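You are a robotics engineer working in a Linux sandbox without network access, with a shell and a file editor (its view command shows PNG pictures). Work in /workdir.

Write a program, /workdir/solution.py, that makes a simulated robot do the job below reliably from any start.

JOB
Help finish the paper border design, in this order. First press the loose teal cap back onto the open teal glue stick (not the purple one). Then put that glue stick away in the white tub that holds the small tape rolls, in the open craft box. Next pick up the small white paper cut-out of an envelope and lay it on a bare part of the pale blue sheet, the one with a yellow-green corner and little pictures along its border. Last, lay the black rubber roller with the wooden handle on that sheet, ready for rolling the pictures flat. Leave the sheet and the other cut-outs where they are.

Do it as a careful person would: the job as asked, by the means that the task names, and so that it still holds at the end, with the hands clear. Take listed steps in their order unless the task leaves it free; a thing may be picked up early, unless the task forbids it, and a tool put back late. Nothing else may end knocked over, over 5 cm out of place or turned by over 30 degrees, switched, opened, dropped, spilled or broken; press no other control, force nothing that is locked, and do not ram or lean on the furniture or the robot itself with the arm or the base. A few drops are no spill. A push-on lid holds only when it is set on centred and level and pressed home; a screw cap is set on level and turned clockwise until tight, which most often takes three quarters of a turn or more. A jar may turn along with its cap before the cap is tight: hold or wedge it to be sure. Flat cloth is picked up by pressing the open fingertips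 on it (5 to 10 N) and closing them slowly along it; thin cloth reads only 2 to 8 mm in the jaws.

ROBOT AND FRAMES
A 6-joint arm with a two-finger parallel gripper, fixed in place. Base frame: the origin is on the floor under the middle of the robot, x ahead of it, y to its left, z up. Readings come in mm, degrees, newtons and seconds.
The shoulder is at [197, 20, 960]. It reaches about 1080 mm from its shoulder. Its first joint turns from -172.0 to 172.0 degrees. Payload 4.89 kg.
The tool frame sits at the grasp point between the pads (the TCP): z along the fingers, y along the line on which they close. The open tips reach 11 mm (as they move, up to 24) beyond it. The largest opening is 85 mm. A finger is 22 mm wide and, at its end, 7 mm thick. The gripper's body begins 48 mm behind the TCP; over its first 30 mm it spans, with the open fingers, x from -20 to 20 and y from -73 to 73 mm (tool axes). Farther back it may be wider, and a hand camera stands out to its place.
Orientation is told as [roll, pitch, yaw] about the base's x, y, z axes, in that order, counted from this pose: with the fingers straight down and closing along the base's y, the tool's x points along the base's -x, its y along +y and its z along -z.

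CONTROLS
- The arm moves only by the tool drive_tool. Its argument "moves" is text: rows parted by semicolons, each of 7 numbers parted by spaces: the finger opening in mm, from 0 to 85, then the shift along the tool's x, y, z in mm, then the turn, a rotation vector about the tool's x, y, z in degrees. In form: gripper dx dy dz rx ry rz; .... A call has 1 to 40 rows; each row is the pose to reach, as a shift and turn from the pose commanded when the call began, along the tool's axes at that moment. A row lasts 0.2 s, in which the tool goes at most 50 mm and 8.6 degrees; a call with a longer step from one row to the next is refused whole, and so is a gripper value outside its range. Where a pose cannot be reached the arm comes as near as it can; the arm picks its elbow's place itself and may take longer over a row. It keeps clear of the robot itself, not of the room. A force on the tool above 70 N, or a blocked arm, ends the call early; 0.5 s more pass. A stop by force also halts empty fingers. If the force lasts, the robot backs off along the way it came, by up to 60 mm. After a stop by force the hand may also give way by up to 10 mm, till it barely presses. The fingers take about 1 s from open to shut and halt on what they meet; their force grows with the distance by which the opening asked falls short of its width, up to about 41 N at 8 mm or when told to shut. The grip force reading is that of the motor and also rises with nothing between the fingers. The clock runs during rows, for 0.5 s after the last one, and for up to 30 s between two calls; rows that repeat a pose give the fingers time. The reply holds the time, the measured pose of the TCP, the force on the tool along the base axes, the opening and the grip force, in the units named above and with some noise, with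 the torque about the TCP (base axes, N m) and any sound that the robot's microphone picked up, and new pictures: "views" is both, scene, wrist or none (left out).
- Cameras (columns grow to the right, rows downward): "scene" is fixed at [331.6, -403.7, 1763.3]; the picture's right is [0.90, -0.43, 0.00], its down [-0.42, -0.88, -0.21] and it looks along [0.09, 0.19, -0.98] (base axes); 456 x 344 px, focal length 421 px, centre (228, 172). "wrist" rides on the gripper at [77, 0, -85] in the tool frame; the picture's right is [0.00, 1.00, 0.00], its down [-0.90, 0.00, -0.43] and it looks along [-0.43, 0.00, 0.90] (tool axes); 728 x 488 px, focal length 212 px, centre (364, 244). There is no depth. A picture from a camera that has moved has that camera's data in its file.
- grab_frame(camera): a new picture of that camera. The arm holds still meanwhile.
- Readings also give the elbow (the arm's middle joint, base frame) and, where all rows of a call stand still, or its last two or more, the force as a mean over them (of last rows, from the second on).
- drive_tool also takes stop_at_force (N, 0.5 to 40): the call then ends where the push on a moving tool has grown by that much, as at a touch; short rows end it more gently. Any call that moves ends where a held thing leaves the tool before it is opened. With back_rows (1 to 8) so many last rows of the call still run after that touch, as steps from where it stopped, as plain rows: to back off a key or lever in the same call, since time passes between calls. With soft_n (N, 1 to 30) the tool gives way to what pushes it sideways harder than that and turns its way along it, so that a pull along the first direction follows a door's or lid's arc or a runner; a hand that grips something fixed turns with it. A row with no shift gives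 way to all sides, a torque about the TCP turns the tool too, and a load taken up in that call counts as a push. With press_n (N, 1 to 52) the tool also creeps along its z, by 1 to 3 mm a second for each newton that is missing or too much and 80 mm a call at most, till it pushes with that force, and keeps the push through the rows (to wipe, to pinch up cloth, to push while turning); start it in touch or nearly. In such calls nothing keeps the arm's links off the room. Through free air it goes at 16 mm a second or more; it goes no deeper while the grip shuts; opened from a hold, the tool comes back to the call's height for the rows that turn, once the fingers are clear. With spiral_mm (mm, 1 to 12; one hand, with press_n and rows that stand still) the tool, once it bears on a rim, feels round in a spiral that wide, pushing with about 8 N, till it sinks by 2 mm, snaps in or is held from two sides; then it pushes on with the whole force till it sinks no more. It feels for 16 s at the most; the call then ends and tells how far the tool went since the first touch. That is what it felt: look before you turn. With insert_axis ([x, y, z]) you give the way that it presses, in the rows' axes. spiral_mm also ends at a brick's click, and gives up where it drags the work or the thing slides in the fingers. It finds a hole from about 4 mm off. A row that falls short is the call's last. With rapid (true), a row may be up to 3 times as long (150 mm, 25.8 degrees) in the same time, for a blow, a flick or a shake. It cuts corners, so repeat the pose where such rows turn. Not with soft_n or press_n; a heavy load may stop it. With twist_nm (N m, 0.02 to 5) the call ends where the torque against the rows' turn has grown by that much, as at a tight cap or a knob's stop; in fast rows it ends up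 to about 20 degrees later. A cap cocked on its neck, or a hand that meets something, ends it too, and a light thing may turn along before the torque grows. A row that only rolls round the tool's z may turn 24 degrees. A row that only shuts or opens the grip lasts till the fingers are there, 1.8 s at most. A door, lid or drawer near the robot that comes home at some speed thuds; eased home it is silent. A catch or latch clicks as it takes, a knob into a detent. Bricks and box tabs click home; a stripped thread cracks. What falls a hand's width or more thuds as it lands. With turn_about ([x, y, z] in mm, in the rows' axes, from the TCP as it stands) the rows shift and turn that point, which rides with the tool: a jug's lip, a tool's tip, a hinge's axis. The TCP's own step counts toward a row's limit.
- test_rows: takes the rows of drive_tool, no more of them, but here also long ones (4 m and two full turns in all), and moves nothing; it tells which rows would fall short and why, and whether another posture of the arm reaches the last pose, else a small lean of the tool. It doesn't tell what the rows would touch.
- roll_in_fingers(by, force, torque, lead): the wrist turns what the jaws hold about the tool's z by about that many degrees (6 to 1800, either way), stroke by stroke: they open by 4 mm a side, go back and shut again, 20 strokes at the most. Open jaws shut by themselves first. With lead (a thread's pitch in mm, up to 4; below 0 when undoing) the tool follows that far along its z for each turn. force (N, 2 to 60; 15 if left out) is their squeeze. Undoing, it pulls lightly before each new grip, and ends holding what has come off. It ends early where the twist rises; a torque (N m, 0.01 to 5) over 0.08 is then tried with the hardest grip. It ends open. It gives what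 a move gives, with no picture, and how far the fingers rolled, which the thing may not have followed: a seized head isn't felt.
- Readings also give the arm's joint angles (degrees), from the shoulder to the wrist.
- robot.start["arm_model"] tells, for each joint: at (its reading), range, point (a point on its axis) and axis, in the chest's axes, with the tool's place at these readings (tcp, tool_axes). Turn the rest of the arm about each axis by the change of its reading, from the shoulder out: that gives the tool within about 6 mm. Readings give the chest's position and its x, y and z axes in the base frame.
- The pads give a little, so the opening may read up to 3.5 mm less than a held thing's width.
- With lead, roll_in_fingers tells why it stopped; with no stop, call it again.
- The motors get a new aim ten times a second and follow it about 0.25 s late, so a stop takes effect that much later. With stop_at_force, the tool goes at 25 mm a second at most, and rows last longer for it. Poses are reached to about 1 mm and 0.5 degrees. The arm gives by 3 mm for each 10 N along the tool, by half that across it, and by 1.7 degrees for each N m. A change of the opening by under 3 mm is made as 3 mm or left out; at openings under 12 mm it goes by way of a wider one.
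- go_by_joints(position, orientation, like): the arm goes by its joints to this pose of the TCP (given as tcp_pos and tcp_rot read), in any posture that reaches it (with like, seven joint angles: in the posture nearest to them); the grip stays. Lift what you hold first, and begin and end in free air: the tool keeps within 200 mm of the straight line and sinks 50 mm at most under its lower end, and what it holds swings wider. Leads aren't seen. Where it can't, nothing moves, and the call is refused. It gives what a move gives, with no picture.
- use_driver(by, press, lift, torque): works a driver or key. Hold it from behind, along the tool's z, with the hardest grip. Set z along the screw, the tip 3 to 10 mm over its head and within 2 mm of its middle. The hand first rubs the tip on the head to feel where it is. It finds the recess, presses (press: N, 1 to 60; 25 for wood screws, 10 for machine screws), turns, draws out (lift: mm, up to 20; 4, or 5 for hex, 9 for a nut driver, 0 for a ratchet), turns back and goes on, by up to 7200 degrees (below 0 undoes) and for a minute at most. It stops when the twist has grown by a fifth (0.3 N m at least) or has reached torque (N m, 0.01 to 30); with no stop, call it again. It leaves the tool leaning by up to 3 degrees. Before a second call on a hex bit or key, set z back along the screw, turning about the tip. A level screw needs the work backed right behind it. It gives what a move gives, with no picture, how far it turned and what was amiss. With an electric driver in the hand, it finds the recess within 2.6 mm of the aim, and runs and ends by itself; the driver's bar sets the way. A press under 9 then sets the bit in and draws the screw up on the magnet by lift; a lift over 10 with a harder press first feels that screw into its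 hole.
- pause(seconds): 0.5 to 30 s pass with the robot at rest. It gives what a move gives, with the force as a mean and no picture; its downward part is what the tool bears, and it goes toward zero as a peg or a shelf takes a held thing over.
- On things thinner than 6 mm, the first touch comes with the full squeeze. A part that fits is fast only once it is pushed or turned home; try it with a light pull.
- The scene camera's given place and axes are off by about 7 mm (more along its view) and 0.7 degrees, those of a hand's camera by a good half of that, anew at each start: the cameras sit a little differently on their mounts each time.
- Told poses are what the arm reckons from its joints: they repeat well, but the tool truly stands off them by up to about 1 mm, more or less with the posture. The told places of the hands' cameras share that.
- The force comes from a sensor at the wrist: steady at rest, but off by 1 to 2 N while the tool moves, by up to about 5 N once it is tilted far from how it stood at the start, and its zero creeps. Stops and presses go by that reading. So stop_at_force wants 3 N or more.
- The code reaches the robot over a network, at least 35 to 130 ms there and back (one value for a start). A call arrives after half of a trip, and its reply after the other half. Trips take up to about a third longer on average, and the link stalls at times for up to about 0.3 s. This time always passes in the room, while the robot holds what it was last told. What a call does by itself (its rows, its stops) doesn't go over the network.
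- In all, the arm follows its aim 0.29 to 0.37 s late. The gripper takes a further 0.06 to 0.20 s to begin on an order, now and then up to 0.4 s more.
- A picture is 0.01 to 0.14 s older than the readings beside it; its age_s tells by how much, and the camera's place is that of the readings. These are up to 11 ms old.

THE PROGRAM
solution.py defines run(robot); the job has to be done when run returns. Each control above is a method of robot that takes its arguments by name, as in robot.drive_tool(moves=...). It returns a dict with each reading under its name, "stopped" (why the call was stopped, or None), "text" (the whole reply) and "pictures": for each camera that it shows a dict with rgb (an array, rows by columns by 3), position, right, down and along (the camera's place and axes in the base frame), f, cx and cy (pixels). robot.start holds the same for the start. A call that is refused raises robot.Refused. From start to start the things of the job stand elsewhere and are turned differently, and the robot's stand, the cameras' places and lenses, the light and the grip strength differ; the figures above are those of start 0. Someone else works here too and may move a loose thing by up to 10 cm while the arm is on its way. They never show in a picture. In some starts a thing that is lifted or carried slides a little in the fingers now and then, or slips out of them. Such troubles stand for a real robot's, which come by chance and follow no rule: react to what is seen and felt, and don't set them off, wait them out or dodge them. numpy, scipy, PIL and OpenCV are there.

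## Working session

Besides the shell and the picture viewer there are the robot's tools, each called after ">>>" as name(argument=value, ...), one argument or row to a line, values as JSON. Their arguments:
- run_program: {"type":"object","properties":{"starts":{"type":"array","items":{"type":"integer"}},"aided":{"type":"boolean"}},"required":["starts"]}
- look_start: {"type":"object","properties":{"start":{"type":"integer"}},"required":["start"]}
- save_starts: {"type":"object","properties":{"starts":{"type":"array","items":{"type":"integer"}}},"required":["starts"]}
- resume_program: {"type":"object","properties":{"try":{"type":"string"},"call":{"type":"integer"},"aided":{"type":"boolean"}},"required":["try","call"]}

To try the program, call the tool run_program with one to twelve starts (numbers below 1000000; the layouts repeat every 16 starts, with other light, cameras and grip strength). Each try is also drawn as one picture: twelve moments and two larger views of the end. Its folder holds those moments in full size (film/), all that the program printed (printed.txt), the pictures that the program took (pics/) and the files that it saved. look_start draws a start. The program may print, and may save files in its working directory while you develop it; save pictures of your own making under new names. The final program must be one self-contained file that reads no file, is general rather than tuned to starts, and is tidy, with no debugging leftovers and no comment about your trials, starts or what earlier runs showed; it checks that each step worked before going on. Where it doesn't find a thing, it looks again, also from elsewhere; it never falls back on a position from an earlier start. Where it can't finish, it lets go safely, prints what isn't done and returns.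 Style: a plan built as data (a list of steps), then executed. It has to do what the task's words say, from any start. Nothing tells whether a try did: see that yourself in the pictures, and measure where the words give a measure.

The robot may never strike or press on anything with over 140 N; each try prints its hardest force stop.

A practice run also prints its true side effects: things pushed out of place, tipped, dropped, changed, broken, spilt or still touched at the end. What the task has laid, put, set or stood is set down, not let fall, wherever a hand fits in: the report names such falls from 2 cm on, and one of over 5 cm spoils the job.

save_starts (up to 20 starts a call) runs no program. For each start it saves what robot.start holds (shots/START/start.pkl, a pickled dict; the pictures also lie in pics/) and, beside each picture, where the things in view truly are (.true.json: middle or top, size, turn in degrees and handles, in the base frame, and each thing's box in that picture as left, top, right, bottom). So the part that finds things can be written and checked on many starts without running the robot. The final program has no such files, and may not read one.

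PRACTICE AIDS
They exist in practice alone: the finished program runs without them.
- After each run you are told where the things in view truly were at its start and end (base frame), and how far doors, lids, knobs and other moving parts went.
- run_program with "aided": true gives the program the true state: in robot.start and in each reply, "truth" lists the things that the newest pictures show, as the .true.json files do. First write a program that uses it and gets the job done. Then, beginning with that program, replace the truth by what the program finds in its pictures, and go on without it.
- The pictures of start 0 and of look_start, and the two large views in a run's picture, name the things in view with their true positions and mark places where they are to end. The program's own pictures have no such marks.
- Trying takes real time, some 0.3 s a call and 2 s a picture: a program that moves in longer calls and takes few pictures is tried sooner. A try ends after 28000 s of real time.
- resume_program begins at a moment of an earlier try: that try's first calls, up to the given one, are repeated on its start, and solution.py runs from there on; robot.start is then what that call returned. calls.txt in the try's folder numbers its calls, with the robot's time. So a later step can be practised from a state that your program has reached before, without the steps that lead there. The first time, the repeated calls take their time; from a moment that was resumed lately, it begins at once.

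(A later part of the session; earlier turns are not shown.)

>>> run_program(
  starts=[0,1,2,3,4,5],
)

```text
start 0: the program ran to its end; ended at 222 s after 75 calls; force stops 0; side effects: none; picture: runs/034_start0/film.png
truly, at the start (base frame, mm): glue stick middle [485.0, -355.0, 796.0], turned -90.0 degrees; tape tub middle [483.0, -97.0, 777.0], turned -86.0 degrees; envelope cut-out middle [715.0, -304.0, 750.0], its own corners [[702.0, -277.0, 750.0], [695.0, -328.0, 751.0], [728.0, -333.0, 751.0], [735.0, -281.0, 750.0]], 100% lying open; border sheet middle [563.0, 106.0, 750.0], its own corners [[446.0, 238.0, 750.0], [464.0, -41.0, 750.0], [680.0, -26.0, 750.0], [662.0, 252.0, 750.0]], 100% lying open; rubber roller middle [485.0, -561.0, 762.0], turned -152.0 degrees; glue stick cap middle [462.0, -405.0, 832.0], turned -90.0 degrees; glue stick middle [462.0, -405.0, 796.0], turned -90.0 degrees; roller drum middle [426.0, -592.0, 766.0], turned to 2.9 degrees (shut 0.0, open 360.0); glue stick paste middle [485.0, -355.0, 797.0], slid to -0.0 (shut 0.0, open 48.0); glue stick wheel middle [485.0, -355.0, 756.0], turned to -0.0 degrees (shut 0.0, open 2880.0)
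truly, at the end (base frame, mm): glue stick middle [485.0, -355.0, 796.0], turned -90.0 degrees; tape tub middle [483.0, -97.0, 777.0], turned -86.0 degrees; envelope cut-out middle [715.0, -304.0, 750.0], its own corners [[702.0, -277.0, 750.0], [695.0, -328.0, 751.0], [728.0, -333.0, 751.0], [735.0, -281.0, 750.0]], 100% lying open; border sheet middle [563.0, 106.0, 750.0], its own corners [[446.0, 238.0, 750.0], [464.0, -41.0, 750.0], [680.0, -26.0, 750.0], [662.0, 252.0, 750.0]], 100% lying open; rubber roller middle [485.0, -561.0, 762.0], turned -152.0 degrees; glue stick cap middle [485.0, -355.0, 832.0], turned 74.0 degrees; glue stick cap middle [462.0, -405.0, 832.0], turned -90.0 degrees; box lid middle [548.0, -228.0, 769.0], turned to 188.0 degrees (shut 0.0, open 188.0); cap cut-out middle [591.0, -406.0, 750.0], its own corners [[582.0, -389.0, 750.0], [584.0, -429.0, 751.0], [604.0, -402.0, 750.0], [598.0, -391.0, 750.0]], 100% lying open; shoe cut-out middle [635.0, -371.0, 750.0], its own corners [[620.0, -358.0, 750.0], [637.0, -395.0, 751.0], [647.0, -361.0, 750.0], [639.0, -349.0, 750.0]], 100% lying open; clock cut-out middle [649.0, -427.0, 750.0], its own corners [[638.0, -410.0, 750.0], [631.0, -431.0, 751.0], [659.0, -442.0, 751.0], [665.0, -417.0, 750.0]], 100% lying open; roller drum middle [426.0, -592.0, 766.0], turned to 2.9 degrees (shut 0.0, open 360.0); paper tape roll middle [475.0, -107.0, 765.0], turned -90.0 degrees; camera cut-out middle [716.0, -415.0, 750.0], its own corners [[708.0, -393.0, 750.0], [699.0, -430.0, 751.0], [721.0, -436.0, 751.0], [730.0, -399.0, 750.0]], 100% lying open; eraser middle [562.0, -115.0, 763.0], turned -82.0 degrees; button tub middle [551.0, -93.0, 777.0], turned -86.0 degrees
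truly, parts that move: roller drum turns from 0 (shut) to 360 (open) degrees: 2.9 at the start, 2.9 to 2.9 on the way, 2.9 at the end; glue stick paste slides from 0 (shut) to 48 (open) mm: -0 at the start, -0 to -0 on the way, 0 at the end; glue stick wheel turns from 0 (shut) to 2880 (open) degrees: -0 at the start, -0 to -0 on the way, -0 at the end; box lid turns from 0 (shut) to 188 (open) degrees: 188 at the start, 188 to 188 on the way, 188 at the end; box latch turns from 0 (shut) to 128 (open) degrees: 128 at the start, 128 to 128 on the way, 128 at the end; glue stick wheel turns from 0 (shut) to 2880 (open) degrees: -0 at the start, -0 to -0 on the way, -0 at the end; glue stick wheel turns from 0 (shut) to 2880 (open) degrees: -0 at the start, -0 to -0 on the way, -0 at the end
LEFT [ 524. -369.  750.] -20 55.0 call 25
ok

start 1: the program ran to its end; ended at 220 s after 73 calls; force stops 0; side effects: none; picture: runs/034_start1/film.png
truly, at the start (base frame, mm): glue stick middle [435.0, -405.0, 796.0], turned -90.0 degrees; tape tub middle [433.0, -147.0, 777.0], turned -86.0 degrees; envelope cut-out middle [665.0, -354.0, 750.0], its own corners [[652.0, -327.0, 750.0], [645.0, -378.0, 751.0], [678.0, -383.0, 751.0], [685.0, -331.0, 750.0]], 100% lying open; border sheet middle [513.0, 56.0, 750.0], its own corners [[396.0, 188.0, 750.0], [414.0, -91.0, 750.0], [630.0, -76.0, 750.0], [612.0, 202.0, 750.0]], 100% lying open; rubber roller middle [423.0, -564.0, 762.0], turned 111.0 degrees; glue stick cap middle [412.0, -455.0, 832.0], turned -90.0 degrees; glue stick paste middle [435.0, -405.0, 797.0], slid to -0.0 (shut 0.0, open 48.0); glue stick middle [412.0, -455.0, 796.0], turned -90.0 degrees; box lid middle [498.0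, -278.0, 769.0], turned to 188.0 degrees (shut 0.0, open 188.0); roller drum middle [399.0, -502.0, 766.0], turned to 2.9 degrees (shut 0.0, open 360.0); paper tape roll middle [425.0, -157.0, 765.0], turned -90.0 degrees; eraser middle [512.0, -165.0, 763.0], turned -82.0 degrees; cap cut-out middle [541.0, -456.0, 750.0], its own corners [[532.0, -439.0, 750.0], [534.0, -479.0, 751.0], [554.0, -452.0, 750.0], [548.0, -441.0, 750.0]], 100% lying open; button tub middle [501.0, -143.0, 777.0], turned -86.0 degrees; compartment box middle [488.0, -143.0, 770.0], turned -86.0 degrees; paper tape roll middle [441.0, -109.0, 765.0], turned -90.0 degrees
truly, at the end (base frame, mm): glue stick middle [435.0, -405.0, 796.0], turned -90.0 degrees; tape tub middle [433.0, -147.0, 777.0], turned -86.0 degrees; envelope cut-out middle [665.0, -354.0, 750.0], its own corners [[652.0, -327.0, 750.0], [645.0, -378.0, 751.0], [678.0, -383.0, 751.0], [685.0, -331.0, 750.0]], 100% lying open; border sheet middle [513.0, 56.0, 750.0], its own corners [[396.0, 188.0, 750.0], [414.0, -91.0, 750.0], [630.0, -76.0, 750.0], [612.0, 202.0, 750.0]], 100% lying open; rubber roller middle [423.0, -564.0, 762.0], turned 111.0 degrees; glue stick cap middle [435.0, -405.0, 832.0], turned -26.0 degrees; glue stick cap middle [412.0, -455.0, 832.0], turned -90.0 degrees; glue stick middle [412.0, -455.0, 796.0], turned -90.0 degrees; roller drum middle [399.0, -502.0, 766.0], turned to 2.9 degrees (shut 0.0, open 360.0); box lid middle [498.0, -278.0, 769.0], turned to 188.0 degrees (shut 0.0, open 188.0); cap cut-out middle [541.0, -456.0, 750.0], its own corners [[532.0, -439.0, 750.0], [534.0, -479.0, 751.0], [554.0, -452.0, 750.0], [548.0, -441.0, 750.0]], 100% lying open; shoe cut-out middle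 [585.0, -421.0, 750.0], its own corners [[570.0, -408.0, 750.0], [587.0, -445.0, 751.0], [597.0, -411.0, 750.0], [589.0, -399.0, 750.0]], 100% lying open; clock cut-out middle [599.0, -477.0, 750.0], its own corners [[588.0, -460.0, 750.0], [581.0, -481.0, 751.0], [609.0, -492.0, 751.0], [615.0, -467.0, 750.0]], 100% lying open; paper tape roll middle [425.0, -157.0, 765.0], turned -90.0 degrees; camera cut-out middle [666.0, -465.0, 750.0], its own corners [[658.0, -443.0, 750.0], [649.0, -480.0, 751.0], [671.0, -486.0, 751.0], [680.0, -449.0, 750.0]], 100% lying open; eraser middle [512.0, -165.0, 763.0], turned -82.0 degrees
truly, parts that move: glue stick paste slides from 0 (shut) to 48 (open) mm: -0 at the start, -0 to -0 on the way, -0 at the end; box lid turns from 0 (shut) to 188 (open) degrees: 188 at the start, 188 to 188 on the way, 188 at the end; roller drum turns from 0 (shut) to 360 (open) degrees: 2.9 at the start, 2.9 to 2.9 on the way, 2.9 at the end; glue stick wheel turns from 0 (shut) to 2880 (open) degrees: -0 at the start, -0 to -0 on the way, -0 at the end; glue stick wheel turns from 0 (shut) to 2880 (open) degrees: -0 at the start, -0 to -0 on the way, -0 at the end; glue stick wheel turns from 0 (shut) to 2880 (open) degrees: -0 at the start, -0 to -0 on the way, 0 at the end
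Trouble: a move ended early: out of reach.
LEFT [ 427. -371.  749.] 103 -25.0 call 39
ok

start 2: the program ran to its end; ended at 188 s after 62 calls; force stops 0; side effects: none; picture: runs/034_start2/film.png
truly, at the start (base frame, mm): glue stick middle [535.0, -455.0, 796.0], turned -90.0 degrees; tape tub middle [533.0, -197.0, 777.0], turned -86.0 degrees; envelope cut-out middle [765.0, -404.0, 750.0], its own corners [[752.0, -377.0, 750.0], [745.0, -428.0, 751.0], [778.0, -433.0, 751.0], [785.0, -381.0, 750.0]], 100% lying open; border sheet middle [613.0, 6.0, 750.0], its own corners [[496.0, 138.0, 750.0], [514.0, -141.0, 750.0], [730.0, -126.0, 750.0], [712.0, 152.0, 750.0]], 100% lying open; rubber roller middle [660.0, -792.0, 762.0], turned 130.0 degrees; paper tape roll middle [525.0, -207.0, 765.0], turned -90.0 degrees; paper tape roll middle [541.0, -159.0, 765.0], turned -90.0 degrees; button tub middle [601.0, -193.0, 777.0], turned -86.0 degrees; compartment box middle [588.0, -193.0, 770.0], turned -86.0 degrees; eraser middle [612.0, -215.0, 763.0], turned -82.0 degrees; box latch middle [583.0, -114.0, 779.0], turned to 128.0 degrees (shut 0.0, open 128.0); button middle [581.0, -143.0, 765.0], turned 160.0 degrees; button middle [589.0, -157.0, 762.0], turned -150.0 degrees; box lid middle [598.0, -328.0, 769.0], turned to 188.0 degrees (shut 0.0, open 188.0); button middle [596.0, -142.0, 762.0], turned -100.0 degrees; binder clip jaw middle [638.0, -173.0, 760.0], turned to -0.0 degrees (shut 0.0, open 35.0)
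truly, at the end (base frame, mm): glue stick middle [535.0, -455.0, 796.0], turned -90.0 degrees; tape tub middle [533.0, -197.0, 777.0], turned -86.0 degrees; envelope cut-out middle [765.0, -404.0, 750.0], its own corners [[752.0, -377.0, 750.0], [745.0, -428.0, 751.0], [778.0, -433.0, 751.0], [785.0, -381.0, 750.0]], 100% lying open; border sheet middle [613.0, 6.0, 750.0], its own corners [[496.0, 138.0, 750.0], [514.0, -141.0, 750.0], [730.0, -126.0, 750.0], [712.0, 152.0, 750.0]], 100% lying open; rubber roller middle [660.0, -792.0, 762.0], turned 130.0 degrees; glue stick cap middle [535.0, -455.0, 832.0], turned 88.0 degrees; glue stick cap middle [512.0, -505.0, 832.0], turned -90.0 degrees; glue stick middle [512.0, -505.0, 796.0], turned -90.0 degrees; box lid middle [598.0, -328.0, 769.0], turned to 188.0 degrees (shut 0.0, open 188.0); cap cut-out middle [641.0, -506.0, 750.0], its own corners [[632.0, -489.0, 750.0], [634.0, -529.0, 751.0], [654.0, -502.0, 750.0], [648.0, -492.0, 750.0]], 100% lying open; shoe cut-out middle [685.0, -471.0, 750.0], its own corners [[670.0, -458.0, 750.0], [687.0, -495.0, 751.0], [697.0, -461.0, 750.0], [689.0, -449.0, 750.0]], 100% lying open; clock cut-out middle [699.0, -527.0, 750.0], its own corners [[688.0, -510.0, 750.0], [681.0, -531.0, 751.0], [709.0, -542.0, 751.0], [715.0, -518.0, 750.0]], 100% lying open; paper tape roll middle [525.0, -207.0, 765.0], turned -90.0 degrees; camera cut-out middle [766.0, -515.0, 750.0], its own corners [[758.0, -494.0, 750.0], [748.0, -531.0, 751.0], [771.0, -536.0, 751.0], [780.0, -499.0, 750.0]], 100% lying open; eraser middle [612.0, -215.0, 763.0], turned -82.0 degrees; button tub middle [601.0, -193.0, 777.0], turned -86.0 degrees
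truly, parts that move: box latch turns from 0 (shut) to 128 (open) degrees: 128 at the start, 128 to 128 on the way, 128 at the end; box lid turns from 0 (shut) to 188 (open) degrees: 188 at the start, 188 to 188 on the way, 188 at the end; binder clip jaw turns from 0 (shut) to 35 (open) degrees: -0 at the start, -0 to -0 on the way, -0 at the end; glue stick paste slides from 0 (shut) to 48 (open) mm: -0 at the start, -0 to -0 on the way, 0 at the end; roller drum turns from 0 (shut) to 360 (open) degrees: 2.9 at the start, 2.9 to 2.9 on the way, 2.9 at the end; glue stick wheel turns from 0 (shut) to 2880 (open) degrees: -0 at the start, -0 to -0 on the way, -0 at the end; glue stick wheel turns from 0 (shut) to 2880 (open) degrees: -0 at the start, -0 to -0 on the way, -0 at the end; binder clip jaw turns from 0 (shut) to 35 (open) degrees: -0 at the start, -0 to -0 on the way, -0 at the end
LEFT [ 499. -536.  750.] -115 -25.0 call 25
ok

start 3: the program ran to its end; ended at 278 s after 92 calls; force stops 0; side effects: none; picture: runs/034_start3/film.png
truly, at the start (base frame, mm): glue stick middle [535.0, -355.0, 796.0], turned -90.0 degrees; tape tub middle [533.0, -97.0, 777.0], turned -86.0 degrees; envelope cut-out middle [765.0, -304.0, 750.0], its own corners [[752.0, -277.0, 750.0], [745.0, -328.0, 751.0], [778.0, -333.0, 751.0], [785.0, -281.0, 750.0]], 100% lying open; border sheet middle [613.0, 106.0, 750.0], its own corners [[496.0, 238.0, 750.0], [514.0, -41.0, 750.0], [730.0, -26.0, 750.0], [712.0, 252.0, 750.0]], 100% lying open; rubber roller middle [557.0, -576.0, 762.0], turned -141.0 degrees; glue stick cap middle [512.0, -405.0, 832.0], turned -90.0 degrees; glue stick middle [512.0, -405.0, 796.0], turned -90.0 degrees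; glue stick paste middle [535.0, -355.0, 797.0], slid to -0.0 (shut 0.0, open 48.0); glue stick wheel middle [512.0, -405.0, 756.0], turned to -0.0 degrees (shut 0.0, open 2880.0); roller drum middle [505.0, -618.0, 766.0], turned to 2.9 degrees (shut 0.0, open 360.0); glue stick wheel middle [535.0, -355.0, 756.0], turned to -0.0 degrees (shut 0.0, open 2880.0); cap cut-out middle [641.0, -406.0, 750.0], its own corners [[632.0, -389.0, 750.0], [634.0, -429.0, 751.0], [654.0, -402.0, 750.0], [648.0, -391.0, 750.0]], 100% lying open
truly, at the end (base frame, mm): glue stick middle [542.0, -373.0, 796.0], turned -88.0 degrees; tape tub middle [514.0, -158.0, 777.0], turned -68.0 degrees; envelope cut-out middle [765.0, -304.0, 750.0], its own corners [[752.0, -277.0, 750.0], [745.0, -328.0, 751.0], [778.0, -333.0, 751.0], [785.0, -281.0, 750.0]], 100% lying open; border sheet middle [613.0, 106.0, 750.0], its own corners [[496.0, 238.0, 750.0], [514.0, -41.0, 750.0], [730.0, -26.0, 750.0], [712.0, 252.0, 750.0]], 100% lying open; rubber roller middle [557.0, -576.0, 762.0], turned -141.0 degrees; glue stick cap middle [542.0, -373.0, 832.0], turned 170.0 degrees; glue stick cap middle [512.0, -405.0, 832.0], turned -90.0 degrees; glue stick middle [512.0, -405.0, 796.0], turned -90.0 degrees; box lid middle [615.0, -262.0, 769.0], turned to 188.0 degrees (shut 0.0, open 188.0); cap cut-out middle [641.0, -406.0, 750.0], its own corners [[632.0, -389.0, 750.0], [634.0, -429.0, 751.0], [654.0, -402.0, 750.0], [648.0, -391.0, 750.0]], 100% lying open; shoe cut-out middle [685.0, -371.0, 750.0], its own corners [[670.0, -358.0, 750.0], [687.0, -395.0, 751.0], [697.0, -361.0, 750.0], [689.0, -349.0, 750.0]], 100% lying open; clock cut-out middle [699.0, -427.0, 750.0], its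 own corners [[688.0, -410.0, 750.0], [681.0, -431.0, 751.0], [709.0, -442.0, 751.0], [715.0, -417.0, 750.0]], 100% lying open; paper tape roll middle [509.0, -170.0, 765.0], turned -72.0 degrees; eraser middle [594.0, -151.0, 763.0], turned -64.0 degrees; button tub middle [577.0, -133.0, 777.0], turned -68.0 degrees; compartment box middle [565.0, -137.0, 770.0], turned -68.0 degrees
truly, parts that move: glue stick paste slides from 0 (shut) to 48 (open) mm: -0 at the start, -0 to -0 on the way, 0 at the end; glue stick wheel turns from 0 (shut) to 2880 (open) degrees: -0 at the start, -0 to -0 on the way, -0 at the end; roller drum turns from 0 (shut) to 360 (open) degrees: 2.9 at the start, 2.9 to 2.9 on the way, 2.9 at the end; glue stick wheel turns from 0 (shut) to 2880 (open) degrees: -0 at the start, -0 to -0 on the way, -0 at the end; box lid turns from 0 (shut) to 188 (open) degrees: 188 at the start, 188 to 188 on the way, 188 at the end; glue stick wheel turns from 0 (shut) to 2880 (open) degrees: -0 at the start, -0 to -0 on the way, -0 at the end; binder clip jaw turns from 0 (shut) to 35 (open) degrees: -0 at the start, -0 to -0 on the way, -0 at the end; binder clip jaw turns from 0 (shut) to 35 (open) degrees: -0 at the start, -0 to -0 on the way, -0 at the end
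Trouble: the hand presses on something.
Trouble: the fingers met something beside the cap.
Trouble: the fingers met something beside the cap.
Trouble: the cap has slid in the fingers.
ok

start 4: the program ran to its end; ended at 207 s after 68 calls; force stops 0; side effects: none; picture: runs/034_start4/film.png
truly, at the start (base frame, mm): glue stick middle [535.0, -405.0, 796.0], turned -90.0 degrees; tape tub middle [533.0, -147.0, 777.0], turned -86.0 degrees; envelope cut-out middle [765.0, -354.0, 750.0], its own corners [[752.0, -327.0, 750.0], [745.0, -378.0, 751.0], [778.0, -383.0, 751.0], [785.0, -331.0, 750.0]], 100% lying open; border sheet middle [613.0, 56.0, 750.0], its own corners [[496.0, 188.0, 750.0], [514.0, -91.0, 750.0], [730.0, -76.0, 750.0], [712.0, 202.0, 750.0]], 100% lying open; rubber roller middle [624.0, -743.0, 762.0], turned 124.0 degrees; glue stick cap middle [512.0, -455.0, 832.0], turned -90.0 degrees; glue stick paste middle [535.0, -405.0, 797.0], slid to -0.0 (shut 0.0, open 48.0); box lid middle [598.0, -278.0, 769.0], turned to 188.0 degrees (shut 0.0, open 188.0); paper tape roll middle [525.0, -157.0, 765.0], turned -90.0 degrees; glue stick middle [512.0, -455.0, 796.0], turned -90.0 degrees; button tub middle [601.0, -143.0, 777.0], turned -86.0 degrees; eraser middle [612.0, -165.0, 763.0], turned -82.0 degrees; compartment box middle [588.0, -143.0, 770.0], turned -86.0 degrees; paper tape roll middle [541.0, -109.0, 765.0], turned -90.0 degrees; glue stick wheel middle [535.0, -405.0, 756.0], turned to -0.0 degrees (shut 0.0, open 2880.0); button middle [589.0, -107.0, 762.0], turned -150.0 degrees
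truly, at the end (base frame, mm): glue stick middle [536.0, -405.0, 796.0], turned -90.0 degrees; tape tub middle [533.0, -147.0, 777.0], turned -86.0 degrees; envelope cut-out middle [765.0, -354.0, 750.0], its own corners [[752.0, -327.0, 750.0], [745.0, -378.0, 751.0], [778.0, -383.0, 751.0], [785.0, -331.0, 750.0]], 100% lying open; border sheet middle [613.0, 56.0, 750.0], its own corners [[496.0, 188.0, 750.0], [514.0, -91.0, 750.0], [730.0, -76.0, 750.0], [712.0, 202.0, 750.0]], 100% lying open; rubber roller middle [624.0, -743.0, 762.0], turned 124.0 degrees; glue stick cap middle [536.0, -405.0, 832.0], turned 179.0 degrees; glue stick cap middle [512.0, -455.0, 832.0], turned -90.0 degrees; glue stick middle [512.0, -455.0, 796.0], turned -90.0 degrees; box lid middle [598.0, -278.0, 769.0], turned to 188.0 degrees (shut 0.0, open 188.0); cap cut-out middle [641.0, -456.0, 750.0], its own corners [[632.0, -439.0, 750.0], [634.0, -479.0, 751.0], [654.0, -452.0, 750.0], [648.0, -441.0, 750.0]], 100% lying open; shoe cut-out middle [685.0, -421.0, 750.0], its own corners [[670.0, -408.0, 750.0], [687.0, -445.0, 751.0], [697.0, -411.0, 750.0], [689.0, -399.0, 750.0]], 100% lying open; clock cut-out middle [699.0, -477.0, 750.0], its own corners [[688.0, -460.0, 750.0], [681.0, -481.0, 751.0], [709.0, -492.0, 751.0], [715.0, -467.0, 750.0]], 100% lying open; paper tape roll middle [525.0, -157.0, 765.0], turned -90.0 degrees; camera cut-out middle [766.0, -465.0, 750.0], its own corners [[758.0, -443.0, 750.0], [749.0, -480.0, 751.0], [771.0, -486.0, 751.0], [780.0, -449.0, 750.0]], 100% lying open; eraser middle [612.0, -165.0, 763.0], turned -82.0 degrees; button tub middle [601.0, -143.0, 777.0], turned -86.0 degrees
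truly, parts that move: glue stick paste slides from 0 (shut) to 48 (open) mm: -0 at the start, -0 to -0 on the way, 0 at the end; box lid turns from 0 (shut) to 188 (open) degrees: 188 at the start, 188 to 188 on the way, 188 at the end; glue stick wheel turns from 0 (shut) to 2880 (open) degrees: -0 at the start, -0 to -0 on the way, -0 at the end; roller drum turns from 0 (shut) to 360 (open) degrees: 2.9 at the start, 2.9 to 2.9 on the way, 2.9 at the end; glue stick wheel turns from 0 (shut) to 2880 (open) degrees: -0 at the start, -0 to -0 on the way, -0 at the end; glue stick wheel turns from 0 (shut) to 2880 (open) degrees: -0 at the start, -0 to -0 on the way, -0 at the end; binder clip jaw turns from 0 (shut) to 35 (open) degrees: -0 at the start, -0 to -0 on the way, -0 at the end
LEFT [ 535. -488.  749.] -56 -25.0 call 26
Trouble: a move ended early: out of reach.
ok

start 5: the program ran to its end; ended at 192 s after 63 calls; force stops 0; side effects: none; picture: runs/034_start5/film.png
truly, at the start (base frame, mm): glue stick middle [435.0, -355.0, 796.0], turned -90.0 degrees; tape tub middle [433.0, -97.0, 777.0], turned -86.0 degrees; envelope cut-out middle [665.0, -304.0, 750.0], its own corners [[652.0, -277.0, 750.0], [645.0, -328.0, 751.0], [678.0, -333.0, 751.0], [685.0, -281.0, 750.0]], 100% lying open; border sheet middle [513.0, 106.0, 750.0], its own corners [[396.0, 238.0, 750.0], [414.0, -41.0, 750.0], [630.0, -26.0, 750.0], [612.0, 252.0, 750.0]], 100% lying open; rubber roller middle [423.0, -681.0, 762.0], turned -70.0 degrees; paper tape roll middle [425.0, -107.0, 765.0], turned -90.0 degrees; paper tape roll middle [441.0, -59.0, 765.0], turned -90.0 degrees; button tub middle [501.0, -93.0, 777.0], turned -86.0 degrees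; box latch middle [483.0, -14.0, 779.0], turned to 128.0 degrees (shut 0.0, open 128.0); compartment box middle [488.0, -93.0, 770.0], turned -86.0 degrees; eraser middle [512.0, -115.0, 763.0], turned -82.0 degrees; button middle [489.0, -57.0, 762.0], turned -150.0 degrees; button middle [496.0, -42.0, 762.0], turned -100.0 degrees; box lid middle [498.0, -228.0, 769.0], turned to 188.0 degrees (shut 0.0, open 188.0); binder clip jaw middle [538.0, -73.0, 760.0], turned to -0.0 degrees (shut 0.0, open 35.0); binder clip jaw middle [537.0, -55.0, 760.0], turned to -0.0 degrees (shut 0.0, open 35.0)
truly, at the end (base frame, mm): glue stick middle [435.0, -355.0, 796.0], turned -90.0 degrees; tape tub middle [433.0, -97.0, 777.0], turned -86.0 degrees; envelope cut-out middle [665.0, -304.0, 750.0], its own corners [[652.0, -277.0, 750.0], [645.0, -328.0, 751.0], [678.0, -333.0, 751.0], [685.0, -281.0, 750.0]], 100% lying open; border sheet middle [513.0, 106.0, 750.0], its own corners [[396.0, 238.0, 750.0], [414.0, -41.0, 750.0], [630.0, -26.0, 750.0], [612.0, 252.0, 750.0]], 100% lying open; rubber roller middle [423.0, -681.0, 762.0], turned -70.0 degrees; glue stick cap middle [435.0, -355.0, 832.0], turned 138.0 degrees; glue stick cap middle [412.0, -405.0, 832.0], turned -90.0 degrees; glue stick middle [412.0, -405.0, 796.0], turned -90.0 degrees; box lid middle [498.0, -228.0, 769.0], turned to 188.0 degrees (shut 0.0, open 188.0); cap cut-out middle [541.0, -406.0, 750.0], its own corners [[532.0, -389.0, 750.0], [534.0, -429.0, 751.0], [554.0, -402.0, 750.0], [548.0, -391.0, 750.0]], 100% lying open; shoe cut-out middle [585.0, -371.0, 750.0], its own corners [[570.0, -358.0, 750.0], [587.0, -395.0, 751.0], [597.0, -361.0, 750.0], [589.0, -349.0, 750.0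]], 100% lying open; clock cut-out middle [599.0, -427.0, 750.0], its own corners [[588.0, -410.0, 750.0], [581.0, -431.0, 751.0], [609.0, -442.0, 751.0], [615.0, -417.0, 750.0]], 100% lying open; paper tape roll middle [425.0, -107.0, 765.0], turned -90.0 degrees; camera cut-out middle [666.0, -415.0, 750.0], its own corners [[658.0, -393.0, 750.0], [648.0, -430.0, 751.0], [671.0, -436.0, 751.0], [680.0, -399.0, 750.0]], 100% lying open; eraser middle [512.0, -115.0, 763.0], turned -82.0 degrees; button tub middle [501.0, -93.0, 777.0], turned -86.0 degrees
truly, parts that move: box latch turns from 0 (shut) to 128 (open) degrees: 128 at the start, 128 to 128 on the way, 128 at the end; box lid turns from 0 (shut) to 188 (open) degrees: 188 at the start, 188 to 188 on the way, 188 at the end; binder clip jaw turns from 0 (shut) to 35 (open) degrees: -0 at the start, -0 to -0 on the way, -0 at the end; binder clip jaw turns from 0 (shut) to 35 (open) degrees: -0 at the start, -0 to -0 on the way, -0 at the end; glue stick paste slides from 0 (shut) to 48 (open) mm: -0 at the start, -0 to -0 on the way, 0 at the end; glue stick wheel turns from 0 (shut) to 2880 (open) degrees: -0 at the start, -0 to -0 on the way, -0 at the end; binder clip jaw turns from 0 (shut) to 35 (open) degrees: -0 at the start, -0 to -0 on the way, -0 at the end; roller drum turns from 0 (shut) to 360 (open) degrees: 2.9 at the start, 2.9 to 2.9 on the way, 2.9 at the end
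LEFT [ 419. -441.  750.] -80 -25.0 call 26
ok
```

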